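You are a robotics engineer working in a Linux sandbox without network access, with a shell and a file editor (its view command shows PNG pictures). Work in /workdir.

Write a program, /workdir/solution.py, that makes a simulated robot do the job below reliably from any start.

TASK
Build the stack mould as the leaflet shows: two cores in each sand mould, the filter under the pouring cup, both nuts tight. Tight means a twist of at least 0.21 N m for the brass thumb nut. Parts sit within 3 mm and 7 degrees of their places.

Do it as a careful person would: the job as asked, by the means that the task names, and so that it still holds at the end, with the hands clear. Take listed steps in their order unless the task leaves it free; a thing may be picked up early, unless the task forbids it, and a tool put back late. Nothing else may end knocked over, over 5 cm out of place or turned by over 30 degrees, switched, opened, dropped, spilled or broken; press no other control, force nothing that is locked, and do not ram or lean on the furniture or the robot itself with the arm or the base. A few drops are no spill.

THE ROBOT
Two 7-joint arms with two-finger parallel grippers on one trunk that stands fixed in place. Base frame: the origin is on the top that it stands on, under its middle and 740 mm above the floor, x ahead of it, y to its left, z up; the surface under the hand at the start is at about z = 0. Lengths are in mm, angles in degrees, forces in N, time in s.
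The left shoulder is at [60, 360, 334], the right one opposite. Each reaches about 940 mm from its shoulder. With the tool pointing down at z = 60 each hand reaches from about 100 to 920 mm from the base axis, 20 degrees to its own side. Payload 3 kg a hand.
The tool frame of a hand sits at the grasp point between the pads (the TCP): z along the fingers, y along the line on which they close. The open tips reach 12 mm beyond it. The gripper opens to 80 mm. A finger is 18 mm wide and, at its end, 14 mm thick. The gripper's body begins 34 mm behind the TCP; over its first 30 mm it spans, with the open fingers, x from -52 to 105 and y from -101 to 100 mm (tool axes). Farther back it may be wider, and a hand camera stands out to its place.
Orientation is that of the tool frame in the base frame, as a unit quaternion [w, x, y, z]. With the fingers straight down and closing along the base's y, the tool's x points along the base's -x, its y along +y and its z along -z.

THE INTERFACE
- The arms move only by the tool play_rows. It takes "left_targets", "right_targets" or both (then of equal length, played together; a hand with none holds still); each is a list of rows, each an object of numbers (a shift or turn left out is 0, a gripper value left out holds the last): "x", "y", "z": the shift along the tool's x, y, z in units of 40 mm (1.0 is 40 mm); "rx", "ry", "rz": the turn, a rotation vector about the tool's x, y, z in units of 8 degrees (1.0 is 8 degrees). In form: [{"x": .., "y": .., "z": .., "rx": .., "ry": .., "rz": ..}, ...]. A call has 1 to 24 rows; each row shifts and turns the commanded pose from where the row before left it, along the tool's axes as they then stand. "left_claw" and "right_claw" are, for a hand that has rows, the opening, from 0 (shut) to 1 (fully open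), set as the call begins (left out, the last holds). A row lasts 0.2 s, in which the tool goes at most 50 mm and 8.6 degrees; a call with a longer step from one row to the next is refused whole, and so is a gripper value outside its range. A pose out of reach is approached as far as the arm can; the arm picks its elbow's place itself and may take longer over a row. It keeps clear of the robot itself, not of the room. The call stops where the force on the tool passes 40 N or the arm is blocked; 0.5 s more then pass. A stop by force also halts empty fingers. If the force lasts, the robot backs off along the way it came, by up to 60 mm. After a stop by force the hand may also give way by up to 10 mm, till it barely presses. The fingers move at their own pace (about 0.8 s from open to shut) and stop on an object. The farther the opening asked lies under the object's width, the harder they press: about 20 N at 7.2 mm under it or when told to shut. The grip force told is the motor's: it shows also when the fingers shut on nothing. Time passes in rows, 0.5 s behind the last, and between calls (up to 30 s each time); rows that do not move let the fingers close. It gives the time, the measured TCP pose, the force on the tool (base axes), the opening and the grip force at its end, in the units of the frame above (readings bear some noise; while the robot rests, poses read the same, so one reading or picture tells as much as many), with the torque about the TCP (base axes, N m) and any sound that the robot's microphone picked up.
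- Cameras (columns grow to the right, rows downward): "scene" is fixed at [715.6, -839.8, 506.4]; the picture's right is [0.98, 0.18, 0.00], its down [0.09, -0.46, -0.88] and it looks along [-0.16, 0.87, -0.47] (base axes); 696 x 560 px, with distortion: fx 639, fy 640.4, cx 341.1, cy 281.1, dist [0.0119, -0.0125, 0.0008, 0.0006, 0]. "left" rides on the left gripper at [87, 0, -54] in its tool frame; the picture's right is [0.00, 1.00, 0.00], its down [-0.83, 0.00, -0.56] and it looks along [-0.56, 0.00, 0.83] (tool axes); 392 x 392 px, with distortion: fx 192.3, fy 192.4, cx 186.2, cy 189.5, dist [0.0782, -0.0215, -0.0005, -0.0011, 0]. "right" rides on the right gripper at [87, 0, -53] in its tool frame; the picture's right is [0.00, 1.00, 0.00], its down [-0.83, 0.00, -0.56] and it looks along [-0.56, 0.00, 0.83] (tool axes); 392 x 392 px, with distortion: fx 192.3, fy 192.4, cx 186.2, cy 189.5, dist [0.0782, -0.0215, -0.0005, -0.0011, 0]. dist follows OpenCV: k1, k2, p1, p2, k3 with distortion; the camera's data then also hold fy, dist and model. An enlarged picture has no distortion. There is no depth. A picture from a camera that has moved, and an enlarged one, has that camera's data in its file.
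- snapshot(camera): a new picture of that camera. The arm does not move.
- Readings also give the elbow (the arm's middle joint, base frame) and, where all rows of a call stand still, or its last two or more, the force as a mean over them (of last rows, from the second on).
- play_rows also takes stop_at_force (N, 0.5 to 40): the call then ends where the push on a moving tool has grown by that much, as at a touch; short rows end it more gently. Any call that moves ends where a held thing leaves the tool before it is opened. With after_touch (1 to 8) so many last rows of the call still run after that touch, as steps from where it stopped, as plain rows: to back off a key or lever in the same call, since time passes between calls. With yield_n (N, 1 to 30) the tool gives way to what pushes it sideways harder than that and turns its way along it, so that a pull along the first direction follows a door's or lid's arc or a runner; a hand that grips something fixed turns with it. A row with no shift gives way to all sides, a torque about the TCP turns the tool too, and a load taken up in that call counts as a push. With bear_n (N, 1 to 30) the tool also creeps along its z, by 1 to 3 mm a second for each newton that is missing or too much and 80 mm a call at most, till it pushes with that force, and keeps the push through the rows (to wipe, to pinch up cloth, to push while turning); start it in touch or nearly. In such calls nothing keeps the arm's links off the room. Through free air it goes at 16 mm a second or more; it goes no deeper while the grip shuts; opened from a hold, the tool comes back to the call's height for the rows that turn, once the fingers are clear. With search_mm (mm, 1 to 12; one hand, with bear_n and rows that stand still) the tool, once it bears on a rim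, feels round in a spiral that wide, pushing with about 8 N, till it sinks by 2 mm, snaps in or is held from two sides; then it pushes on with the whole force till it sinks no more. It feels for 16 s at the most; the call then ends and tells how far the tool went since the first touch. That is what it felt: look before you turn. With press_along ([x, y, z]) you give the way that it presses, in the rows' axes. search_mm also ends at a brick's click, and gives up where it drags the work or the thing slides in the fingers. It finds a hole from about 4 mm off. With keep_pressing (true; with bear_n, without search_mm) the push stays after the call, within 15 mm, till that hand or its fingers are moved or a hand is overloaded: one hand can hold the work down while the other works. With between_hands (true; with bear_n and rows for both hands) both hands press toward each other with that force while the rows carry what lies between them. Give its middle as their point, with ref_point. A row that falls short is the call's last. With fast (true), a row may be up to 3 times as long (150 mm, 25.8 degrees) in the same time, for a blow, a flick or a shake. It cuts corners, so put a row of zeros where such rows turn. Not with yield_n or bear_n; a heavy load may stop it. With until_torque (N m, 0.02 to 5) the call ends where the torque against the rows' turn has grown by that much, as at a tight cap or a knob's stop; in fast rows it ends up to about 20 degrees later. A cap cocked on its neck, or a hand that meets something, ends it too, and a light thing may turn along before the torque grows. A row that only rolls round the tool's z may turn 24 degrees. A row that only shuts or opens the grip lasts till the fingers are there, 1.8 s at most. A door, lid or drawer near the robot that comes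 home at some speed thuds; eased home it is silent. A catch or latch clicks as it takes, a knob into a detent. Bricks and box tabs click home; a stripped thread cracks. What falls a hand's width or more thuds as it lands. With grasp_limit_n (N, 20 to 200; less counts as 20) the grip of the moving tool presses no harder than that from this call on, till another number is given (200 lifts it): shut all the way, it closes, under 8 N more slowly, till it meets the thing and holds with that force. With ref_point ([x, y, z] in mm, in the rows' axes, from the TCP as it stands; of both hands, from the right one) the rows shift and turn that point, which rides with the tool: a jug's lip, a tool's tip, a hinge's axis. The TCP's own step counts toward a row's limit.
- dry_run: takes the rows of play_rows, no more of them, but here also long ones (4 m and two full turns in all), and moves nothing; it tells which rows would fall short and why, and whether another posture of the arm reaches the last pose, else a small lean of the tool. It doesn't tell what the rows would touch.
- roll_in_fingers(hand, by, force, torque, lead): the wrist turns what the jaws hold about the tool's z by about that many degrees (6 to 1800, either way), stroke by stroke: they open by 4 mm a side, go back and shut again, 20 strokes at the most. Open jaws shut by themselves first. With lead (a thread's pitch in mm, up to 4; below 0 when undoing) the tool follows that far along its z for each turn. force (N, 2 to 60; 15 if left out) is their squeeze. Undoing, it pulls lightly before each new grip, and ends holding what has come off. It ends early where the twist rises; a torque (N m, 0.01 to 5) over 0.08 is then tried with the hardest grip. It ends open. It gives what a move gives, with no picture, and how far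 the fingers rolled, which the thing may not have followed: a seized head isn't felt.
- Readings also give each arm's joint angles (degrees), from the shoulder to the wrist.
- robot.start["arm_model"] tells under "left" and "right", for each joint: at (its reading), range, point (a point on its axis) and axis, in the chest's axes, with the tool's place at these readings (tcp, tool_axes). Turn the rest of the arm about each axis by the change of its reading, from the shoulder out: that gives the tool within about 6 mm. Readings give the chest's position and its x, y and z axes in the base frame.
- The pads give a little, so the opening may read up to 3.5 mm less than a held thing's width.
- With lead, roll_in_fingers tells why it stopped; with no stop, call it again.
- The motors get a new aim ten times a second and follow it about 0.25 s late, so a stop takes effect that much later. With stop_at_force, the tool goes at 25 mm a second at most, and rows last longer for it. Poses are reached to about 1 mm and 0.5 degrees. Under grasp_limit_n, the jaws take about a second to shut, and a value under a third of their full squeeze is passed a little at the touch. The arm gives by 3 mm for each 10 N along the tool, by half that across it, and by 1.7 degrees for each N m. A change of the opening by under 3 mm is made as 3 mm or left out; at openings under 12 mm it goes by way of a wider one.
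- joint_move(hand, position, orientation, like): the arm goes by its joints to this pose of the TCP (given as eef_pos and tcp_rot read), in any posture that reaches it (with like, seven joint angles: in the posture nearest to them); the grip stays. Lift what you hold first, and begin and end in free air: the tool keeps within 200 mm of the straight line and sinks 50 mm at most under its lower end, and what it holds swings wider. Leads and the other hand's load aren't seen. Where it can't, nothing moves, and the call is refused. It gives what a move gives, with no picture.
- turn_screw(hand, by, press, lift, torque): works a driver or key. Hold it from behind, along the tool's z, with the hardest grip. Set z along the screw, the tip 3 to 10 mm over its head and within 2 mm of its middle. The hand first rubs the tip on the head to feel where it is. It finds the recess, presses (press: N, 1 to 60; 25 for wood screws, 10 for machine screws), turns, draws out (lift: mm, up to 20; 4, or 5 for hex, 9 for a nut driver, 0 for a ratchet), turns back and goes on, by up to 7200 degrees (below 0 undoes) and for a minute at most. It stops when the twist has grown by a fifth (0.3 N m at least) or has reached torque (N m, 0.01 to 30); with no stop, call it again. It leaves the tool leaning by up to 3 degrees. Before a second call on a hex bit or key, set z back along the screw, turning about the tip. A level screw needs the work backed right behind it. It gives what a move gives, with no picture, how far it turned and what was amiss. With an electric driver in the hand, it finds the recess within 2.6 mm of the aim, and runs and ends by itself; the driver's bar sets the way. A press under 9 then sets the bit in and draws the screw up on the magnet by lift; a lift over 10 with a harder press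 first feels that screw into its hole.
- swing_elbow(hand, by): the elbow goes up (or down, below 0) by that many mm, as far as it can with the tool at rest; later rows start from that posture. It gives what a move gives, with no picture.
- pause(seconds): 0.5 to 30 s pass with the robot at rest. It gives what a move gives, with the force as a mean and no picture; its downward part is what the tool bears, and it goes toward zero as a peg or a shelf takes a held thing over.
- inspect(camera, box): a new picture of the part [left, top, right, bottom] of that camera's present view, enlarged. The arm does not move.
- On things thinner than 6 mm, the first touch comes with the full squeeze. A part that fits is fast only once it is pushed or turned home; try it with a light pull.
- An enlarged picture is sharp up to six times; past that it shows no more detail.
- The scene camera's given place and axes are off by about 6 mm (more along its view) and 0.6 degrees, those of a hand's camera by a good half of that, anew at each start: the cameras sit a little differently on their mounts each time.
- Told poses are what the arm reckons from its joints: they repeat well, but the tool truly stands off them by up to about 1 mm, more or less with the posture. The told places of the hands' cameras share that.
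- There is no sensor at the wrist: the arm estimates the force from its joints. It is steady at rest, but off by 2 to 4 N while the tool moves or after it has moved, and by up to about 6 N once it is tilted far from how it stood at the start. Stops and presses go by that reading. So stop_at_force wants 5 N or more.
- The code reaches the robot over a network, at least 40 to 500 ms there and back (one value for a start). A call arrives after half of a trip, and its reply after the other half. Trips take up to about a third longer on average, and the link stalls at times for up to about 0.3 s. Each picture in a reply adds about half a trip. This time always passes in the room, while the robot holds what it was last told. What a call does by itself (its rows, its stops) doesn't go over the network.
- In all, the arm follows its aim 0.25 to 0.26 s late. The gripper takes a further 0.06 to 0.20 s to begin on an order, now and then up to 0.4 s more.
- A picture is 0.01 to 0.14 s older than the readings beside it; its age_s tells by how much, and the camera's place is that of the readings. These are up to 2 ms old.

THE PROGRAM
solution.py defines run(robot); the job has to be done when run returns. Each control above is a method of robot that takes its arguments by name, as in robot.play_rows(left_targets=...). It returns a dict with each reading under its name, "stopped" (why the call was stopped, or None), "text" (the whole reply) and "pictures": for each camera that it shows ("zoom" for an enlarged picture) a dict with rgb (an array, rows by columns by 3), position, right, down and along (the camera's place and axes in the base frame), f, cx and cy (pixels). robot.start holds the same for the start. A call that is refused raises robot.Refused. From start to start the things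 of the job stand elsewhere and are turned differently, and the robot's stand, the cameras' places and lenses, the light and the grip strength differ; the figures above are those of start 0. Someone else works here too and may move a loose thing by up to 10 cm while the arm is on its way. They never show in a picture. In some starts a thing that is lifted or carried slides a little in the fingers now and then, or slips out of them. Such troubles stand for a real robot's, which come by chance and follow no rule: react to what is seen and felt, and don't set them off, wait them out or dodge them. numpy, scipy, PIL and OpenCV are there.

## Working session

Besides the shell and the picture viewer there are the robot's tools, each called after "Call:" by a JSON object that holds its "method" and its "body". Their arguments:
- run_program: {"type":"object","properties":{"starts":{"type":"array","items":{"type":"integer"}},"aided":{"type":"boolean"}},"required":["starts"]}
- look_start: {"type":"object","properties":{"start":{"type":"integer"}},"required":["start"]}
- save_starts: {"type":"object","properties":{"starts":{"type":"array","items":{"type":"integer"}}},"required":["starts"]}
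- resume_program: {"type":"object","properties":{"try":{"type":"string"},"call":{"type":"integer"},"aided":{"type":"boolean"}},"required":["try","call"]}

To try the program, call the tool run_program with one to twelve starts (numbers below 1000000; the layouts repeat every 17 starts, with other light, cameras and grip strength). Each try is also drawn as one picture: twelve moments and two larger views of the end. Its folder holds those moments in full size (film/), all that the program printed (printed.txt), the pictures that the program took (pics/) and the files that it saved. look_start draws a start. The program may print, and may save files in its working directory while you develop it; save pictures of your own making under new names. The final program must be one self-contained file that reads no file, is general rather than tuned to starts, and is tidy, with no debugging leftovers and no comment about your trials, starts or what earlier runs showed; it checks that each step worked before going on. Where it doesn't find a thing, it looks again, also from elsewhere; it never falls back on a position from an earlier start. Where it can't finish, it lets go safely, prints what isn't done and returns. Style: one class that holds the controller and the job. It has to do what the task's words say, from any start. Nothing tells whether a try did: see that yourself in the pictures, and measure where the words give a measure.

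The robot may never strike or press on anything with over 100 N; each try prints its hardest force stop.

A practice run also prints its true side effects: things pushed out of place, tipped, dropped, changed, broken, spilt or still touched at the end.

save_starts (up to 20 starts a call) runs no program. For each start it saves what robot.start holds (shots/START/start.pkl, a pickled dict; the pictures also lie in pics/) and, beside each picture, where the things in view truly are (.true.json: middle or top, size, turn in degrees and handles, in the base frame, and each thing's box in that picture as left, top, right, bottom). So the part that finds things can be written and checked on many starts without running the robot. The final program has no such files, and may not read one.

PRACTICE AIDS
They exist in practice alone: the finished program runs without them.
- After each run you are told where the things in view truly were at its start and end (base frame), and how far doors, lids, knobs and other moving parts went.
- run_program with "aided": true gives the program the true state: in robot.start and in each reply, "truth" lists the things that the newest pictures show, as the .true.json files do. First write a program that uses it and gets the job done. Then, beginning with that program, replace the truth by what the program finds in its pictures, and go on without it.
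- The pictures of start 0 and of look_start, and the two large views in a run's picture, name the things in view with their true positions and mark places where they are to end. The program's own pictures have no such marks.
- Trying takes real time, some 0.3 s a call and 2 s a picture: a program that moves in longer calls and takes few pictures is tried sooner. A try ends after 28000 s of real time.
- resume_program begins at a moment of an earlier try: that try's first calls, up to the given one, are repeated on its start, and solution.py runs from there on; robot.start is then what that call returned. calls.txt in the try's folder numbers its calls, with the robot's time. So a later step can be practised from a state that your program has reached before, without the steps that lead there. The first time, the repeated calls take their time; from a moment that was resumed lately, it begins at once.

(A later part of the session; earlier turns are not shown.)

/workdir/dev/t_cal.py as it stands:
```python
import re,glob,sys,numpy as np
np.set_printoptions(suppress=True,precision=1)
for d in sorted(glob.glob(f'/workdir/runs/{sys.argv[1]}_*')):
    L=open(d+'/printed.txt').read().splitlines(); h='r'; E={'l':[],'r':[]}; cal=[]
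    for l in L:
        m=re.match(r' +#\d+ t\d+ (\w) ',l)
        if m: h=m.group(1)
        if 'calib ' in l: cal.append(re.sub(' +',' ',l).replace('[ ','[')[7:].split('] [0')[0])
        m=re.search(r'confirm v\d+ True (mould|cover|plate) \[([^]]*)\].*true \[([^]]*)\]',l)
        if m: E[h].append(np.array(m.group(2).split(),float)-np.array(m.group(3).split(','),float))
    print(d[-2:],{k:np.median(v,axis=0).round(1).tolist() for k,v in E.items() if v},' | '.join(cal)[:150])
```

Call:
{"method": "run_program", "body": {"starts": [68,69,71,72,73,74,75,76,77,80,81,82], "aided": true}}

```text
start 68: the program ran to its end; ended at 1330 s after 725 calls; force stops 0; side effects: none; picture: runs/035_start68/film.png
truly, at the start (base frame, mm): mould stack base middle [474.0, 46.0, 97.0], turned -101.0 degrees; sand mould middle [465.0, -328.0, 24.0], turned -180.0 degrees; white core middle [541.0, -387.0, 12.0], turned -53.0 degrees; white core middle [402.0, -389.0, 12.0], turned 56.0 degrees; sand mould middle [465.0, -240.0, 24.0], turned -180.0 degrees; white core middle [638.0, -383.0, 12.0], turned -55.0 degrees; white core middle [612.0, -288.0, 22.0], turned -148.0 degrees; sand mould middle [465.0, -152.0, 24.0], turned -180.0 degrees; white core middle [595.0, -210.0, 22.0], turned 90.0 degrees; white core middle [677.0, -260.0, 22.0], turned -73.0 degrees; sand mould middle [465.0, 232.0, 24.0], turned -180.0 degrees; white core middle [703.0, -166.0, 8.0], turned 92.0 degrees; white core middle [617.0, -146.0, 22.0], turned 127.0 degrees; brown cover mould middle [465.0, 320.0, 22.0], turned -180.0 degrees; foam filter middle [602.0, 178.0, 16.0], turned 100.0 degrees; blue clamp plate middle [465.0, 408.0, 24.0], turned -180.0 degrees
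truly, at the end (base frame, mm): mould stack base middle [473.0, 46.0, 97.0], turned -101.0 degrees; sand mould middle [473.0, 45.0, 115.0], turned -101.0 degrees; sand mould middle [473.0, 47.0, 59.0], turned -100.0 degrees; sand mould middle [473.0, 46.0, 87.0], turned -100.0 degrees; sand mould middle [474.0, 45.0, 31.0], turned 79.0 degrees; brown cover mould middle [474.0, 46.0, 141.0], turned 79.0 degrees; foam filter middle [474.0, 46.0, 156.0], turned 13.0 degrees; blue clamp plate middle [474.0, 47.0, 157.0], turned 79.0 degrees; spacer collar middle [487.0, 120.0, 167.0], turned 161.0 degrees; spacer collar middle [460.0, -28.0, 167.0], turned -14.0 degrees; pouring cup middle [474.0, 47.0, 179.0], turned -130.0 degrees; brass thumb nut middle [487.0, 120.0, 180.0], turned -96.0 degrees; brass thumb nut middle [460.0, -27.0, 180.0], turned -53.0 degrees; folded orange t-shirt middle [235.0, 624.0, 29.0], turned 91.0 degrees; orange work t-shirt middle [566.0, 651.0, 50.0], its own corners (two of the hem, then the upper outer ends) [[467.0, 695.0, 6.0], [499.0, 676.0, 5.0], [469.0, 612.0, 34.0], [470.0, 626.0, 8.0]], the middle of its top edge [625.0, 630.0, 82.0], 13% lying open; mould clamp board middle [520.0, 320.0, 10.0], turned 90.0 degrees
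                                                                                                                                                                                                                                                                                                                                                                                                                                                                                                                                                                                                                                                                                                                                                                                                                                                                                                                                                                                                                                                                                                                                                                                                                                                                                                                                                                                                                                                                                                                                                                                                                                                                                                                                                                                                                                                                                                                                                                                                                                                                                                                                                                                                                                                                                                                                                                                                                                                                                                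                                                            END t 1330.4 real 3071 left 0 surveys 2

start 69: the program ran to its end; ended at 2325 s after 1150 calls; force stops 0; side effects: none; picture: runs/035_start69/film.png
truly, at the start (base frame, mm): mould stack base middle [414.0, 74.0, 97.0], turned 126.0 degrees; sand mould middle [124.0, -153.0, 24.0], turned 168.0 degrees; white core middle [210.0, -278.0, 8.0], turned 134.0 degrees; white core middle [322.0, -272.0, 22.0], turned -170.0 degrees; sand mould middle [265.0, -110.0, 24.0], turned 135.0 degrees; white core middle [284.0, -219.0, 22.0], turned 110.0 degrees; white core middle [267.0, -318.0, 12.0], turned -63.0 degrees; sand mould middle [309.0, -14.0, 24.0], turned -50.0 degrees; white core middle [428.0, -163.0, 22.0], turned -92.0 degrees; white core middle [449.0, -221.0, 22.0], turned -26.0 degrees; sand mould middle [599.0, 224.0, 24.0], turned 135.0 degrees; white core middle [497.0, -210.0, 8.0], turned -134.0 degrees; white core middle [392.0, -299.0, 12.0], turned 110.0 degrees; brown cover mould middle [661.0, 286.0, 22.0], turned 135.0 degrees; foam filter middle [585.0, 53.0, 9.0], turned 63.0 degrees; blue clamp plate middle [723.0, 348.0, 24.0], turned 135.0 degrees
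truly, at the end (base frame, mm): mould stack base middle [414.0, 74.0, 97.0], turned 125.0 degrees; sand mould middle [414.0, 74.0, 115.0], turned -55.0 degrees; sand mould middle [414.0, 73.0, 87.0], turned 125.0 degrees; sand mould middle [414.0, 74.0, 31.0], turned -54.0 degrees; sand mould middle [414.0, 74.0, 59.0], turned 126.0 degrees; brown cover mould middle [414.0, 74.0, 141.0], turned 125.0 degrees; foam filter middle [414.0, 74.0, 156.0], turned 57.0 degrees; blue clamp plate middle [413.0, 75.0, 157.0], turned 125.0 degrees; spacer collar middle [458.0, 13.0, 167.0], turned 38.0 degrees; spacer collar middle [370.0, 135.0, 167.0], turned 17.0 degrees; pouring cup middle [413.0, 75.0, 179.0], turned 45.0 degrees; brass thumb nut middle [457.0, 13.0, 180.0], turned 100.0 degrees; brass thumb nut middle [371.0, 135.0, 180.0], turned -122.0 degrees; stack mould leaflet middle [313.0, 357.0, 133.0], turned 50.0 degrees
                                                                                                                                                                                                                                                                                                                                                                                                                                                                                                                                                                                                                                                                                                                                                                                                                                                                                                                                                                                                                                                                                                                                                                                                                                                                                                                                                                                                                                                                                                                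                                                                                                                                                                                                                                                                                                                                                                                                                                                                                                                                                                                                                                                                                                                                                                                                                                                                                                                                                                                                                                            END t 2325.1 real 5242 left 0 surveys 6

start 71: the program ran to its end; ended at 1394 s after 659 calls; force stops 0; side effects: none; picture: runs/035_start71/film.png
truly, at the start (base frame, mm): mould stack base middle [451.0, 49.0, 97.0], turned 162.0 degrees; sand mould middle [440.0, -352.0, 24.0], turned 166.0 degrees; white core middle [627.0, -320.0, 22.0], turned 146.0 degrees; white core middle [626.0, -242.0, 22.0], turned 174.0 degrees; sand mould middle [465.0, -240.0, 24.0], turned -180.0 degrees; white core middle [636.0, -282.0, 22.0], turned -67.0 degrees; white core middle [587.0, -405.0, 12.0], turned -54.0 degrees; sand mould middle [422.0, -151.0, 24.0], turned -166.0 degrees; white core middle [595.0, -210.0, 22.0], turned 90.0 degrees; white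 core middle [671.0, -269.0, 22.0], turned -115.0 degrees; sand mould middle [455.0, 221.0, 24.0], turned -177.0 degrees; white core middle [650.0, -93.0, 12.0], turned -6.0 degrees; white core middle [641.0, -132.0, 22.0], turned 38.0 degrees; brown cover mould middle [450.0, 309.0, 22.0], turned -177.0 degrees; foam filter middle [585.0, 215.0, 19.0], turned 93.0 degrees; blue clamp plate middle [446.0, 396.0, 24.0], turned -177.0 degrees
truly, at the end (base frame, mm): mould stack base middle [451.0, 49.0, 97.0], turned 162.0 degrees; sand mould middle [452.0, 49.0, 115.0], turned 162.0 degrees; sand mould middle [451.0, 49.0, 87.0], turned 162.0 degrees; sand mould middle [451.0, 49.0, 59.0], turned 162.0 degrees; sand mould middle [451.0, 49.0, 31.0], turned 162.0 degrees; white core middle [416.0, 60.0, 43.0], turned -18.0 degrees; white core middle [487.0, 38.0, 43.0], turned 93.0 degrees; brown cover mould middle [452.0, 49.0, 141.0], turned 162.0 degrees; foam filter middle [452.0, 48.0, 156.0], turned 105.0 degrees; blue clamp plate middle [451.0, 49.0, 157.0], turned 163.0 degrees; spacer collar middle [522.0, 27.0, 167.0], turned 94.0 degrees; spacer collar middle [380.0, 72.0, 167.0], turned 158.0 degrees; pouring cup middle [452.0, 48.0, 179.0], turned 37.0 degrees; brass thumb nut middle [523.0, 26.0, 180.0], turned 94.0 degrees; brass thumb nut middle [380.0, 72.0, 180.0], turned -169.0 degrees; folded orange t-shirt middle [235.0, 624.0, 29.0], turned 91.0 degrees
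                                                                                                                                                                                                                                                                                                                                                                                                                                                                                                                                                                                                                                                                                                                                                                                                                                                                                                                                                                                                                                                                                                                                                                                                                                                                                                                                                                                                                                                                                                                                                                                                                                                                                                                                                                                                                                                                                                                                                                                                                                                                                                                                                                                                                                                                                                                                                                                                                                                                                                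                                                            END t 1393.5 real 3632 left 0 surveys 2

start 72: the program ran to its end; ended at 1656 s after 761 calls; force stops 0; side effects: none; picture: runs/035_start72/film.png
truly, at the start (base frame, mm): mould stack base middle [537.0, 88.0, 97.0], turned -150.0 degrees; sand mould middle [434.0, -292.0, 24.0], turned -168.0 degrees; white core middle [607.0, -263.0, 22.0], turned 63.0 degrees; white core middle [641.0, -253.0, 22.0], turned 131.0 degrees; sand mould middle [465.0, -190.0, 24.0], turned -180.0 degrees; white core middle [583.0, -336.0, 12.0], turned 59.0 degrees; white core middle [640.0, -203.0, 22.0], turned -19.0 degrees; sand mould middle [465.0, -102.0, 24.0], turned -180.0 degrees; white core middle [592.0, -111.0, 22.0], turned 61.0 degrees; white core middle [581.0, -156.0, 22.0], turned -125.0 degrees; sand mould middle [465.0, 282.0, 24.0], turned -180.0 degrees; white core middle [694.0, -206.0, 8.0], turned 88.0 degrees; white core middle [637.0, -77.0, 22.0], turned 120.0 degrees; brown cover mould middle [444.0, 371.0, 22.0], turned 5.0 degrees; foam filter middle [595.0, 270.0, 19.0], turned 90.0 degrees; blue clamp plate middle [465.0, 458.0, 24.0], turned -180.0 degrees
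truly, at the end (base frame, mm): mould stack base middle [537.0, 88.0, 97.0], turned -150.0 degrees; sand mould middle [537.0, 88.0, 115.0], turned -150.0 degrees; sand mould middle [537.0, 89.0, 87.0], turned -150.0 degrees; sand mould middle [538.0, 88.0, 31.0], turned -150.0 degrees; sand mould middle [537.0, 88.0, 59.0], turned -150.0 degrees; brown cover mould middle [537.0, 88.0, 141.0], turned 30.0 degrees; foam filter middle [537.0, 88.0, 156.0], turned 89.0 degrees; blue clamp plate middle [536.0, 88.0, 157.0], turned -150.0 degrees; spacer collar middle [602.0, 126.0, 167.0], turned 43.0 degrees; spacer collar middle [472.0, 52.0, 167.0], turned 91.0 degrees; pouring cup middle [536.0, 88.0, 179.0], turned 89.0 degrees; brass thumb nut middle [471.0, 51.0, 180.0], turned 90.0 degrees; brass thumb nut middle [602.0, 126.0, 180.0], turned -31.0 degrees; mould clamp board middle [520.0, 370.0, 10.0], turned 90.0 degrees; folded orange t-shirt middle [235.0, 674.0, 29.0], turned 91.0 degrees; orange work t-shirt middle [566.0, 701.0, 50.0], its own corners (two of the hem, then the upper outer ends) [[467.0, 745.0, 6.0], [499.0, 726.0, 5.0], [469.0, 662.0, 34.0], [470.0, 676.0, 8.0]], the middle of its top edge [625.0, 680.0, 82.0], 13% lying open
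                                                                                                                                                                                                                                                                                                                                                                                                                                                                                                                                                                                                                                                                                                                                                                                                                                                                                                                                                                                                                                                                                                                                                                                                                                                                                                                                                                                                                                                                                                                                                                                                                                                                                                                                                                                                                                                                                                                                                                                                                                                                                                                                                                                                                                                                                                                                                                                                                                                                                                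                                                            END t 1655.6 real 3609 left 0 surveys 2

start 73: the program ran to its end; ended at 1504 s after 725 calls; force stops 0; side effects: none; picture: runs/035_start73/film.png
truly, at the start (base frame, mm): mould stack base middle [486.0, 46.0, 97.0], turned 142.0 degrees; sand mould middle [207.0, -161.0, 24.0], turned 135.0 degrees; white core middle [330.0, -254.0, 22.0], turned -35.0 degrees; white core middle [393.0, -223.0, 22.0], turned -41.0 degrees; sand mould middle [269.0, -99.0, 24.0], turned 135.0 degrees; white core middle [204.0, -281.0, 12.0], turned -81.0 degrees; white core middle [265.0, -322.0, 12.0], turned 70.0 degrees; sand mould middle [331.0, -37.0, 24.0], turned 135.0 degrees; white core middle [361.0, -307.0, 22.0], turned -120.0 degrees; white core middle [456.0, -206.0, 22.0], turned 74.0 degrees; sand mould middle [584.0, 232.0, 24.0], turned 134.0 degrees; white core middle [470.0, -114.0, 22.0], turned 164.0 degrees; white core middle [410.0, -308.0, 8.0], turned -142.0 degrees; brown cover mould middle [648.0, 293.0, 22.0], turned 134.0 degrees; foam filter middle [597.0, 127.0, 9.0], turned -172.0 degrees; blue clamp plate middle [711.0, 353.0, 24.0], turned 134.0 degrees
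truly, at the end (base frame, mm): mould stack base middle [486.0, 46.0, 97.0], turned 142.0 degrees; sand mould middle [486.0, 46.0, 115.0], turned 142.0 degrees; sand mould middle [486.0, 45.0, 87.0], turned 142.0 degrees; sand mould middle [486.0, 47.0, 31.0], turned 142.0 degrees; sand mould middle [485.0, 46.0, 59.0], turned 142.0 degrees; brown cover mould middle [486.0, 46.0, 141.0], turned 142.0 degrees; foam filter middle [485.0, 46.0, 156.0], turned -114.0 degrees; blue clamp plate middle [485.0, 46.0, 157.0], turned 142.0 degrees; spacer collar middle [427.0, 93.0, 167.0], turned -63.0 degrees; spacer collar middle [545.0, 1.0, 167.0], turned 39.0 degrees; pouring cup middle [486.0, 46.0, 179.0], turned -128.0 degrees; brass thumb nut middle [545.0, 0.0, 180.0], turned 45.0 degrees; brass thumb nut middle [426.0, 92.0, 180.0], turned 35.0 degrees; stack mould leaflet middle [204.0, 217.0, 133.0], turned 54.0 degrees
                                                                                                                                                                                                                                                                                                                                                                                                                                                                                                                                                                                                                                                                                                                                                                                                                                                                                                                                                                                                                                                                                                                                                                                                                                                                                                                                                                                                                                                                                                                  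                                                                                                                                                                                                                                                                                                                                                                                                                                                                                                                                                                                                                                                                                                                                                                                                                                                                                                                                                                                                                                          END t 1503.5 real 3631 left 0 surveys 2

start 74: the program ran to its end; ended at 1241 s after 678 calls; force stops 1, the hardest at 40 N; side effects: none; picture: runs/035_start74/film.png
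truly, at the start (base frame, mm): mould stack base middle [502.0, 25.0, 97.0], turned 93.0 degrees; sand mould middle [465.0, -328.0, 24.0], turned 180.0 degrees; white core middle [458.0, -402.0, 12.0], turned -91.0 degrees; white core middle [590.0, -242.0, 22.0], turned 106.0 degrees; sand mould middle [465.0, -240.0, 24.0], turned 180.0 degrees; white core middle [530.0, -396.0, 12.0], turned 154.0 degrees; white core middle [636.0, -401.0, 12.0], turned -60.0 degrees; sand mould middle [465.0, -152.0, 24.0], turned 180.0 degrees; white core middle [675.0, -269.0, 22.0], turned -180.0 degrees; white core middle [663.0, -362.0, 22.0], turned -3.0 degrees; sand mould middle [465.0, 232.0, 24.0], turned 180.0 degrees; white core middle [662.0, -88.0, 8.0], turned -1.0 degrees; white core middle [613.0, -121.0, 22.0], turned 42.0 degrees; brown cover mould middle [465.0, 320.0, 22.0], turned 180.0 degrees; foam filter middle [402.0, -7.0, 9.0], turned -31.0 degrees; blue clamp plate middle [465.0, 408.0, 24.0], turned 180.0 degrees
truly, at the end (base frame, mm): mould stack base middle [502.0, 25.0, 97.0], turned 94.0 degrees; sand mould middle [502.0, 25.0, 115.0], turned -86.0 degrees; sand mould middle [501.0, 25.0, 87.0], turned -86.0 degrees; sand mould middle [502.0, 24.0, 31.0], turned -86.0 degrees; sand mould middle [502.0, 25.0, 59.0], turned 93.0 degrees; white core middle [499.0, 62.0, 127.0], turned 15.0 degrees; brown cover mould middle [502.0, 24.0, 141.0], turned 94.0 degrees; foam filter middle [502.0, 24.0, 156.0], turned -3.0 degrees; blue clamp plate middle [501.0, 26.0, 157.0], turned 93.0 degrees; spacer collar middle [506.0, -49.0, 167.0], turned 90.0 degrees; spacer collar middle [496.0, 100.0, 167.0], turned 101.0 degrees; pouring cup middle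 [502.0, 25.0, 179.0], turned 87.0 degrees; brass thumb nut middle [506.0, -50.0, 180.0], turned 156.0 degrees; brass thumb nut middle [497.0, 100.0, 180.0], turned 68.0 degrees; folded orange t-shirt middle [235.0, 624.0, 29.0], turned 91.0 degrees; orange work t-shirt middle [566.0, 651.0, 50.0], its own corners (two of the hem, then the upper outer ends) [[467.0, 694.0, 6.0], [500.0, 676.0, 5.0], [470.0, 611.0, 34.0], [470.0, 626.0, 8.0]], the middle of its top edge [625.0, 630.0, 82.0], 13% lying open
                                                                                                                                                                                                                                                                                                                                                                                                                                                                                                                                                                                                                                                                                                                                                                                                                                                                                                                                                                                                                                                                                                                                                                                                                                                                                                                                                                                                                                                                                                                                                                                                                                                                                                                                                                                                                                                                                                                                                                 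                                                                                                                                                                                                                                                                                                                                                                                                                                                                                                                                                                                           END t 1241.2 real 3167 left 0 surveys 2

start 75: the program ran to its end; ended at 1433 s after 619 calls; force stops 0; side effects: none; picture: runs/035_start75/film.png
truly, at the start (base frame, mm): mould stack base middle [453.0, 66.0, 97.0], turned -12.0 degrees; sand mould middle [465.0, -278.0, 24.0], turned -180.0 degrees; white core middle [604.0, -223.0, 22.0], turned 91.0 degrees; white core middle [589.0, -268.0, 22.0], turned 29.0 degrees; sand mould middle [465.0, -190.0, 24.0], turned -180.0 degrees; white core middle [613.0, -321.0, 22.0], turned -120.0 degrees; white core middle [574.0, -336.0, 12.0], turned 48.0 degrees; sand mould middle [465.0, -102.0, 24.0], turned -180.0 degrees; white core middle [609.0, -169.0, 22.0], turned -155.0 degrees; white core middle [644.0, -110.0, 22.0], turned 94.0 degrees; sand mould middle [465.0, 282.0, 24.0], turned -180.0 degrees; white core middle [653.0, -71.0, 22.0], turned 113.0 degrees; white core middle [689.0, -115.0, 12.0], turned -147.0 degrees; brown cover mould middle [465.0, 370.0, 22.0], turned -180.0 degrees; foam filter middle [595.0, 270.0, 19.0], turned 90.0 degrees; blue clamp plate middle [465.0, 458.0, 24.0], turned -180.0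 degrees
truly, at the end (base frame, mm): mould stack base middle [453.0, 66.0, 97.0], turned -12.0 degrees; sand mould middle [452.0, 67.0, 115.0], turned 168.0 degrees; sand mould middle [452.0, 66.0, 87.0], turned 168.0 degrees; sand mould middle [454.0, 67.0, 31.0], turned 168.0 degrees; sand mould middle [452.0, 66.0, 59.0], turned 168.0 degrees; white core middle [417.0, 74.0, 43.0], turned 101.0 degrees; white core middle [488.0, 58.0, 71.0], turned -147.0 degrees; brown cover mould middle [453.0, 66.0, 141.0], turned 168.0 degrees; foam filter middle [452.0, 66.0, 156.0], turned 108.0 degrees; blue clamp plate middle [452.0, 66.0, 157.0], turned 168.0 degrees; spacer collar middle [526.0, 50.0, 167.0], turned 89.0 degrees; spacer collar middle [379.0, 82.0, 167.0], turned 41.0 degrees; pouring cup middle [453.0, 66.0, 179.0], turned 90.0 degrees; brass thumb nut middle [526.0, 51.0, 180.0], turned 50.0 degrees; brass thumb nut middle [379.0, 82.0, 180.0], turned 8.0 degrees; mould clamp board middle [520.0, 370.0, 10.0], turned 90.0 degrees
                                                                                                                                                                                                                                                                                                                                                                                                                                                                                                                                                                                                                                                                                                                                                                                                                                                                                                                                                                                                                                                                                                                                                                                                                                                                                                                                                                                    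                                                                                                                                                                                                                                                                                                                                                                                                                                                                                                                                                                                                                                                                                                                                                                                                                                                                                                                                                                                                                                                                                                                                                                        END t 1433.2 real 3206 left 0 surveys 1

start 76: the program ran to its end; ended at 1394 s after 772 calls; force stops 0; side effects: none; picture: runs/035_start76/film.png
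truly, at the start (base frame, mm): mould stack base middle [430.0, 53.0, 97.0], turned 174.0 degrees; sand mould middle [472.0, -354.0, 22.0], turned -58.0 degrees; white core middle [637.0, -345.0, 12.0], turned -131.0 degrees; white core middle [598.0, -298.0, 22.0], turned -180.0 degrees; sand mould middle [465.0, -190.0, 24.0], turned 180.0 degrees; white core middle [618.0, -265.0, 22.0], turned 147.0 degrees; white core middle [633.0, -194.0, 22.0], turned 120.0 degrees; sand mould middle [483.0, -104.0, 24.0], turned 5.0 degrees; white core middle [638.0, -127.0, 22.0], turned -23.0 degrees; white core middle [647.0, -160.0, 22.0], turned 90.0 degrees; sand mould middle [491.0, 276.0, 24.0], turned -174.0 degrees; white core middle [714.0, -280.0, 8.0], turned -90.0 degrees; white core middle [623.0, -78.0, 22.0], turned 178.0 degrees; brown cover mould middle [465.0, 370.0, 22.0], turned 180.0 degrees; foam filter middle [580.0, 185.0, 9.0], turned 74.0 degrees; blue clamp plate middle [465.0, 458.0, 24.0], turned 180.0 degrees
truly, at the end (base frame, mm): mould stack base middle [430.0, 52.0, 97.0], turned 174.0 degrees; sand mould middle [430.0, 51.0, 115.0], turned -6.0 degrees; sand mould middle [430.0, 52.0, 87.0], turned 174.0 degrees; sand mould middle [430.0, 51.0, 31.0], turned -6.0 degrees; sand mould middle [430.0, 52.0, 59.0], turned 174.0 degrees; white core middle [393.0, 56.0, 43.0], turned 178.0 degrees; brown cover mould middle [429.0, 52.0, 141.0], turned 174.0 degrees; foam filter middle [429.0, 52.0, 156.0], turned 74.0 degrees; blue clamp plate middle [429.0, 51.0, 157.0], turned 174.0 degrees; spacer collar middle [504.0, 44.0, 167.0], turned 99.0 degrees; spacer collar middle [355.0, 60.0, 167.0], turned -25.0 degrees; pouring cup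 middle [429.0, 51.0, 179.0], turned -81.0 degrees; brass thumb nut middle [504.0, 43.0, 180.0], turned -49.0 degrees; brass thumb nut middle [355.0, 60.0, 180.0], turned 3.0 degrees; mould clamp board middle [520.0, 370.0, 10.0], turned 90.0 degrees; folded orange t-shirt middle [235.0, 674.0, 29.0], turned 91.0 degrees
                                                                                                                                                                                                                                                                                                                                                                                                                                                                                                                                                                                                                                                                                                                                                                                                                                                                                                                                                                                                                                                                                                                                                                                                                                                                                                                                                                                                                                                                                                                                                                                                                                                                                                                                                                                                                                                                                                                                                                                                                                                                                                                                                             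                                                                                                                                                                                                                                                                                                                                                                                               END t 1393.8 real 3320 left 0 surveys 2

start 77: the program ran to its end; ended at 2160 s after 1307 calls; force stops 0; side effects: none; picture: runs/035_start77/film.png
truly, at the start (base frame, mm): mould stack base middle [463.0, 124.0, 97.0], turned 157.0 degrees; sand mould middle [203.0, -172.0, 24.0], turned 135.0 degrees; white core middle [252.0, -328.0, 12.0], turned -10.0 degrees; white core middle [269.0, -275.0, 22.0], turned 139.0 degrees; sand mould middle [265.0, -110.0, 24.0], turned 135.0 degrees; white core middle [174.0, -254.0, 8.0], turned -44.0 degrees; white core middle [364.0, -209.0, 22.0], turned 144.0 degrees; sand mould middle [327.0, -47.0, 24.0], turned 135.0 degrees; white core middle [309.0, -330.0, 22.0], turned 102.0 degrees; white core middle [439.0, -228.0, 22.0], turned 79.0 degrees; sand mould middle [599.0, 224.0, 24.0], turned 135.0 degrees; white core middle [397.0, -313.0, 8.0], turned 57.0 degrees; white core middle [486.0, -162.0, 22.0], turned 101.0 degrees; brown cover mould middle [661.0, 286.0, 22.0], turned 135.0 degrees; foam filter middle [682.0, 124.0, 19.0], turned 45.0 degrees; blue clamp plate middle [723.0, 348.0, 24.0], turned 135.0 degrees
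truly, at the end (base frame, mm): mould stack base middle [463.0, 124.0, 97.0], turned 157.0 degrees; sand mould middle [463.0, 123.0, 115.0], turned 157.0 degrees; sand mould middle [463.0, 123.0, 87.0], turned 156.0 degrees; sand mould middle [463.0, 124.0, 59.0], turned 157.0 degrees; sand mould middle [464.0, 124.0, 31.0], turned 156.0 degrees; brown cover mould middle [463.0, 123.0, 141.0], turned 156.0 degrees; foam filter middle [462.0, 123.0, 156.0], turned 1.0 degrees; blue clamp plate middle [462.0, 124.0, 157.0], turned 157.0 degrees; spacer collar middle [394.0, 153.0, 167.0], turned 84.0 degrees; spacer collar middle [532.0, 94.0, 167.0], turned -136.0 degrees; pouring cup middle [462.0, 123.0, 179.0], turned 46.0 degrees; brass thumb nut middle [532.0, 94.0, 180.0], turned -28.0 degrees; brass thumb nut middle [394.0, 154.0, 180.0], turned 159.0 degrees; stack mould leaflet middle [180.0, 229.0, 133.0], turned 43.0 degrees
                                                                                                                                                                                                                                                                                                                                                                                                                                                                                                                                                                                                                                                                                                                                                                                                                                                                                                                                                                                                                                                                                                                                                                                                                                                                                                                                                                                                                                                                                                       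                                                                                                                                                                                                                                                                                                                                                                                                                                                                                                                                                                                                                                                                                                                                                                                                                                                                                                                                                                                                                                                     END t 2159.9 real 4797 left 0 surveys 7

start 80: the program ran to its end; ended at 1284 s after 684 calls; force stops 0; side effects: none; picture: runs/035_start80/film.png
truly, at the start (base frame, mm): mould stack base middle [405.0, 122.0, 97.0], turned -2.0 degrees; sand mould middle [465.0, -278.0, 24.0], turned -180.0 degrees; white core middle [635.0, -340.0, 12.0], turned -24.0 degrees; white core middle [602.0, -334.0, 12.0], turned 66.0 degrees; sand mould middle [465.0, -190.0, 24.0], turned -180.0 degrees; white core middle [643.0, -283.0, 22.0], turned 174.0 degrees; white core middle [525.0, -337.0, 12.0], turned 75.0 degrees; sand mould middle [465.0, -102.0, 24.0], turned -180.0 degrees; white core middle [595.0, -160.0, 22.0], turned 90.0 degrees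; white core middle [673.0, -341.0, 12.0], turned -91.0 degrees; sand mould middle [465.0, 282.0, 24.0], turned 180.0 degrees; white core middle [635.0, -72.0, 22.0], turned 154.0 degrees; white core middle [688.0, -249.0, 12.0], turned -149.0 degrees; brown cover mould middle [465.0, 370.0, 22.0], turned 180.0 degrees; foam filter middle [590.0, 141.0, 9.0], turned -103.0 degrees; blue clamp plate middle [465.0, 458.0, 24.0], turned 180.0 degrees
truly, at the end (base frame, mm): mould stack base middle [405.0, 122.0, 97.0], turned -2.0 degrees; sand mould middle [405.0, 123.0, 115.0], turned 178.0 degrees; sand mould middle [406.0, 122.0, 87.0], turned 178.0 degrees; sand mould middle [405.0, 122.0, 59.0], turned 178.0 degrees; sand mould middle [405.0, 122.0, 31.0], turned 178.0 degrees; white core middle [368.0, 124.0, 43.0], turned -179.0 degrees; brown cover mould middle [406.0, 122.0, 141.0], turned 178.0 degrees; foam filter middle [406.0, 122.0, 156.0], turned -99.0 degrees; blue clamp plate middle [404.0, 122.0, 157.0], turned 178.0 degrees; spacer collar middle [330.0, 126.0, 167.0], turned -124.0 degrees; spacer collar middle [480.0, 119.0, 167.0], turned 156.0 degrees; pouring cup middle [405.0, 122.0, 179.0], turned 53.0 degrees; brass thumb nut middle [330.0, 125.0, 180.0], turned 88.0 degrees; brass thumb nut middle [480.0, 119.0, 180.0], turned 178.0 degrees; mould clamp board middle [520.0, 370.0, 10.0], turned 90.0 degrees; folded orange t-shirt middle [235.0, 674.0, 29.0], turned 91.0 degrees
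                                                                                                                                                                                                                                                                                                                                                                                                                                                                                                                                                                                                                                                                                                                                                                                                                                                                                                                                                                                                                                                                                                                                                                                                                                                                                                                                                                                                                                                                                                                                                                                                                                                                                                                                                                                                                                                                                                                                                                                                                                                                                                                                                                                                                                                                                                                                                                                                                                                                                                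                                                            END t 1284.1 real 3048 left 0 surveys 3

start 81: the program ran to its end; ended at 1487 s after 796 calls; force stops 0; side effects: none; picture: runs/035_start81/film.png
truly, at the start (base frame, mm): mould stack base middle [528.0, 126.0, 97.0], turned -31.0 degrees; sand mould middle [257.0, -174.0, 23.0], turned 75.0 degrees; white core middle [352.0, -231.0, 22.0], turned 56.0 degrees; white core middle [358.0, -269.0, 12.0], turned 164.0 degrees; sand mould middle [336.0, -39.0, 24.0], turned 135.0 degrees; white core middle [239.0, -62.0, 22.0], turned -146.0 degrees; white core middle [387.0, -243.0, 22.0], turned -149.0 degrees; sand mould middle [398.0, 23.0, 24.0], turned 135.0 degrees; white core middle [472.0, -113.0, 22.0], turned -175.0 degrees; white core middle [486.0, -146.0, 22.0], turned 45.0 degrees; sand mould middle [673.0, 283.0, 24.0], turned 132.0 degrees; white core middle [567.0, -134.0, 8.0], turned -135.0 degrees; white core middle [547.0, -47.0, 12.0], turned -107.0 degrees; brown cover mould middle [738.0, 342.0, 22.0], turned 132.0 degrees; foam filter middle [751.0, 179.0, 19.0], turned 42.0 degrees; blue clamp plate middle [804.0, 401.0, 24.0], turned 132.0 degrees
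truly, at the end (base frame, mm): mould stack base middle [528.0, 126.0, 97.0], turned -31.0 degrees; sand mould middle [528.0, 126.0, 115.0], turned 149.0 degrees; sand mould middle [528.0, 127.0, 87.0], turned 149.0 degrees; sand mould middle [527.0, 126.0, 31.0], turned 149.0 degrees; sand mould middle [528.0, 127.0, 59.0], turned 149.0 degrees; brown cover mould middle [528.0, 127.0, 141.0], turned 149.0 degrees; foam filter middle [528.0, 127.0, 157.0], turned 22.0 degrees; blue clamp plate middle [527.0, 127.0, 157.0], turned 149.0 degrees; spacer collar middle [592.0, 88.0, 167.0], turned 31.0 degrees; spacer collar middle [464.0, 165.0, 167.0], turned 77.0 degrees; pouring cup middle [528.0, 127.0, 179.0], turned -92.0 degrees; brass thumb nut middle [592.0, 88.0, 180.0], turned -48.0 degrees; brass thumb nut middle [464.0, 165.0, 180.0], turned 170.0 degrees; stack mould leaflet middle [295.0, 320.0, 133.0], turned 51.0 degrees
                                                                                                                                                                                                                                                                                                                                                                                                                                                                                                                                                                                                                                                                                                                                                                                                                                                                                                                                                                                                                                                                                                                                                                                                                                                                                                                                                                                                                                                                                                       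                                                                                                                                                                                                                                                                                                                                                                                                                                                                                                                                                                                                                                                                                                                                                                                                                                                                                                                                                                                                                                                     END t 1487.4 real 3513 left 0 surveys 3

start 82: the program ran to its end; ended at 1371 s after 663 calls; force stops 0; side effects: none; picture: runs/035_start82/film.png
truly, at the start (base frame, mm): mould stack base middle [506.0, 23.0, 97.0], turned -71.0 degrees; sand mould middle [203.0, -172.0, 24.0], turned 135.0 degrees; white core middle [205.0, -253.0, 12.0], turned -145.0 degrees; white core middle [329.0, -210.0, 22.0], turned 86.0 degrees; sand mould middle [265.0, -110.0, 24.0], turned 135.0 degrees; white core middle [149.0, -216.0, 8.0], turned -45.0 degrees; white core middle [281.0, -257.0, 22.0], turned 82.0 degrees; sand mould middle [327.0, -47.0, 24.0], turned 135.0 degrees; white core middle [459.0, -196.0, 22.0], turned -44.0 degrees;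 white core middle [415.0, -217.0, 22.0], turned 45.0 degrees; sand mould middle [590.0, 231.0, 24.0], turned 135.0 degrees; white core middle [442.0, -250.0, 12.0], turned -155.0 degrees; white core middle [359.0, -334.0, 12.0], turned -21.0 degrees; brown cover mould middle [652.0, 294.0, 22.0], turned 135.0 degrees; foam filter middle [659.0, 99.0, 19.0], turned 153.0 degrees; blue clamp plate middle [713.0, 356.0, 24.0], turned 135.0 degrees
truly, at the end (base frame, mm): mould stack base middle [506.0, 23.0, 97.0], turned -71.0 degrees; sand mould middle [506.0, 22.0, 115.0], turned 109.0 degrees; sand mould middle [506.0, 22.0, 87.0], turned 109.0 degrees; sand mould middle [505.0, 23.0, 31.0], turned 109.0 degrees; sand mould middle [506.0, 22.0, 59.0], turned 109.0 degrees; brown cover mould middle [506.0, 23.0, 141.0], turned 109.0 degrees; foam filter middle [505.0, 23.0, 156.0], turned 155.0 degrees; blue clamp plate middle [505.0, 23.0, 157.0], turned 109.0 degrees; spacer collar middle [530.0, -48.0, 167.0], turned 33.0 degrees; spacer collar middle [481.0, 94.0, 167.0], turned 4.0 degrees; pouring cup middle [506.0, 23.0, 179.0], turned 131.0 degrees; brass thumb nut middle [530.0, -48.0, 180.0], turned 87.0 degrees; brass thumb nut middle [482.0, 94.0, 180.0], turned 69.0 degrees; stack mould leaflet middle [338.0, 378.0, 133.0], turned 40.0 degrees
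                                                                                                                                                                                                                                                                                                                                                                                                                                                                                                                                                                                                                                                                                                                                                                                                                                                                                                                                                                                                                                                                                                                                                                                                                                                                                                                                                                                                                                                                                                                                                                                                                                                                                                                                                                                                                                                                                                                                                                                                                                                                                                                                                                                                                                                                                                                                                                                                                                                                                                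                                                            END t 1370.5 real 3385 left 0 surveys 1
```

```bash
cd /workdir && for d in runs/035_*; do echo "== $d"; grep -n "Trying again\|BUG\|joint_move\|insert False\|hover False" $d/printed.txt | cut -c1-150; done
```

```text
== runs/035_start68
291:Trying again: the core is not where it was
== runs/035_start69
377:Trying again: the mould is not in the fingers
441:Trying again: the mould is not in the fingers
501:Trying again: the mould is not in the fingers
601:Trying again: the core is not in the fingers
676:Trying again: the core is not in the fingers
== runs/035_start71
75:Trying again: the mould is not in the fingers
== runs/035_start72
148:Trying again: the mould is not where it was
== runs/035_start73
541:Trying again: the collar is not where it was
== runs/035_start74
11:Trying again: stopped in row 9 (left hand): the force on the tool passed its limit at 40 N (the readings are from after the stop); the commanded po
== runs/035_start75
== runs/035_start76
128:Trying again: the mould is not in the fingers
== runs/035_start77
408:Trying again: the core is not in the fingers
600:Trying again: something is in the way over the collar
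763:   insert False
767:   hover False
768:   insert False
920:Trying again: the nut is not in the fingers
972:Trying again: the nut is not in the fingers
1024:Trying again: the nut is not in the fingers
1103:   insert False
1137:   insert False
1217:Trying again: the nut is not in the fingers
== runs/035_start80
297:Trying again: the core is not in the fingers
338:Trying again: the core is not in the fingers
== runs/035_start81
593:Trying again: the collar is not in the fingers
701:Trying again: the nut is not in the fingers
== runs/035_start82
```

```bash
cd /workdir && python dev/t_cal.py 035 | cut -c1-110; grep -h "thud\|click\|crack\|knock" runs/035_*/printed.txt | cut -c1-260 | head; grep -n "passed\|40 N\|blocked" runs/035_*/printed.txt | cut -c1-330 | head
```

```text
68 {'l': [-0.2, 0.4, 0.2], 'r': [0.6, 0.4, 0.2]} left [-3.74 2.59 0.52 | right [2.34 -2.5 3.6 
69 {'l': [0.3, 0.7, 0.1], 'r': [-0.2, 0.7, 0.1]} left [-1.35 -0.11 1.32 | right [0.87 1.68 -3.94
71 {'l': [-0.7, 0.0, -0.2], 'r': [-0.2, -0.3, 0.2]} left [5.33 -1.12 -2.25] [-0.17 0.25 0.27 | right [3.08 3.6
72 {'l': [-0.2, 0.2, 0.3], 'r': [0.8, -0.3, 0.1]} left [-1.67 2.42 3.  | right [-0.28 -0.42 -2.1 ] [-0.29 -0.0
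73 {'l': [-0.2, 0.2, 0.4], 'r': [0.0, 0.5, -0.7]} left [-3.26 0.49 3.16 | right [-0.76 -2.85 -8.27
74 {'l': [0.2, 0.0, 0.1], 'r': [-0.3, 0.2, 0.2]} right [2.03 0.17 -3.3  | left [1.35 2.71 -1.45
75 {'l': [-0.3, 0.1, -0.6], 'r': [0.1, -0.3, -0.1]} left [-2.16 -3.97 3.85] [-0.37 -0.21 0.2  | right [-3.68 1
76 {'l': [-0.3, -0.2, -0.2], 'r': [-0.5, -0.3, -0.3]} left [4. -2.86 -1.2  | right [-2.62 -1.72 0.16] [-0.05 -
77 {'l': [0.4, 0.5, 0.4]} left [3.39 2.91 -3.87 | right [2.18 2.13 -3.42] [-0.29 -0.08 0.32
80 {'l': [-0.9, 0.4, -0.2], 'r': [-0.4, -0.2, -0.0]} left [1.08 0.54 1.17 | right [0.49 -0.47 0.24] [-0.08 -0.
81 {'l': [0.2, 0.5, -0.3]} left [2.64 1.4 -3.7 ] [-0.1 0.2 -0.03 | right [-0.49 -2.28 3.54] [-0.06 -0.26 -0.04
82 {'l': [-0.5, 0.2, -0.1], 'r': [0.1, -0.3, -0.3]} left [1.97 -4.84 -11.77 | right [-2.99 1.52 -0.63] [-0.16 
runs/035_start74/printed.txt:10:   !play: stopped in row 9 (left hand): the force on the tool passed its limit at 40 N (the readings are from after the stop); the commanded pose is now the measured one
runs/035_start74/printed.txt:11:Trying again: stopped in row 9 (left hand): the force on the tool passed its limit at 40 N (the readings are from after the stop); the commanded pose is now the measured one
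```

```bash
cd /workdir && head -16 runs/035_start74/printed.txt | cut -c1-260; head -12 runs/035_start74/calls.txt | cut -c1-200; ls runs/035_start74 runs/035_start74/pics | head -20
```

```text
      #1 t1 r n1 [ 496.  -214.6  314.5] e[0.  0.1 0. ] r0.0 F[ 0.  0. -0.] M[ 0.    0.02 -0.01] w80.2 g0.1 q[ 11 -14   7 137   2  57  17] sag1  
      #2 t2 r n1 [ 496.  -214.6  314.5] e[0. 0. 0.] r0.0 F[-0.  0.  0.] M[ 0.01 -0.01 -0.01] w80.2 g0.0 q[ 11 -14   7 137   2  57  17] sag1  
      #3 t4 r n9 [ 293.7 -230.3  441. ] e[-0.2 -0.4  0.1] r0.3 F[ 1.  0. -1.] M[-0.03  0.21  0.02] w80.2 g0.0 q[ 15 -42   6 138  10 102  19] sag1  
      #10 t8 r n11 [ 604.3 -170.3  440.8] e[ 0.4 -0.4 -0.1] r0.3 F[-1. -1.  0.] M[ 0.2  -0.01 -0.16] w80.2 g0.0 q[ 12  16   6  79   4 103  19] sag1  
      #17 t12 r n13 [ 399.8 -470.1  329.5] e[-0.2 -0.1 -0.5] r0.2 F[1. 1. 1.] M[ 0.06  0.16 -0.03] w80.2 g0.0 q[ -4 -35 -13 152  -8  63 -11] sag3  
      #18 t14 l n6 [484.6 329.4 440.3] e[ 0.2 -0.2 -0.3] r0.3 F[-1. -1. -1.] M[ 0.2   0.01 -0.18] w80.2 g0.1 q[  0 -12   3 113   2  97   3] sag1  
      #25 t17 l n8 [694.3 289.2 440.1] e[-0.1 -0.4 -0.5] r0.4 F[ 0.  1. -2.] M[0.04 0.26 0.  ] w80.2 g0.3 q[  3  35   4  50   0 114   7] sag0  
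      #37 t34 l n25 [516.9 235.4 131.1] e[-0.5  0.1  0.6] r0.3 F[1. 0. 1.] M[ 0.2   0.16 -0.14] w80.2 g0.0 q[  -4    8   18  146   -9   22 -160] sag1  
      #39 t38 l n15 [460.9  76.2 228. ] e[-0.3 -0.3 -0.9] r0.5 F[-1. -0. -1.] M[ 0.28  0.24 -0.03] w80.2 g0.2 q[  9  18  42 118 -44  87 -31] sag6  
   !play: stopped in row 9 (left hand): the force on the tool passed its limit at 40 N (the readings are from after the stop); the commanded pose is now the measured one
Trying again: stopped in row 9 (left hand): the force on the tool passed its limit at 40 N (the readings are from after the stop); the commanded pose is now the measured one
      #41 t41 l n1 [462.5  76.  130.7] e[0.  0.2 0.4] r0.2 F[-1. -0. -0.] M[0.06 0.1  0.07] w80.2 g0.1 q[ 12  30  39 118 -52  82 -22] sag15  
      #42 t43 l n9 [462.6  76.9 171. ] e[0.1 0.9 0.3] r0.0 F[-2. -1. -2.] M[ 0.26 -0.04 -0.02] w80.2 g0.0 q[ 10  25  40 118 -49  84 -26] sag12  
      #43 t47 l n17 [439.4 369.4 442.1] e[-0.7 -0.7  1.5] r0.3 F[ 1. -1. -1.] M[ 0.09  0.16 -0.07] w80.2 g0.1 q[-22 -21  18 121   4  98  -6] sag3  
      #50 t50 l n8 [650.9 329.4 440.6] e[ 0.8 -0.7 -0. ] r0.3 F[-1. -2. -0.] M[ 0.29 -0.1  -0.17] w80.2 g0.1 q[-15  22  23  72  -6 106   8] sag3  
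      #57 t54 l n11 [399.5 470.  330.7] e[-0.5  0.   0.7] r0.2 F[1. 2. 1.] M[-0.03  0.04  0.07] w80.2 g0.0 q[-27 -34   8 152   5  63 -22] sag1  
1 0.8 s play_rows
2 1.6 s play_rows
3 4.0 s play_rows
4 4.1 s inspect
5 4.2 s inspect
6 4.4 s inspect
7 4.5 s inspect
8 4.6 s inspect
9 4.7 s inspect
10 7.7 s play_rows
11 7.8 s inspect
12 7.9 s inspect
runs/035_start74:
calls.txt
film
film.png
pics
printed.txt
solution.py
states.pkl
views.pkl

runs/035_start74/pics:
000_left.json
000_left.png
000_right.json
000_right.png
000_scene.json
000_scene.png
004_zoom.json
004_zoom.png
005_zoom.json
```

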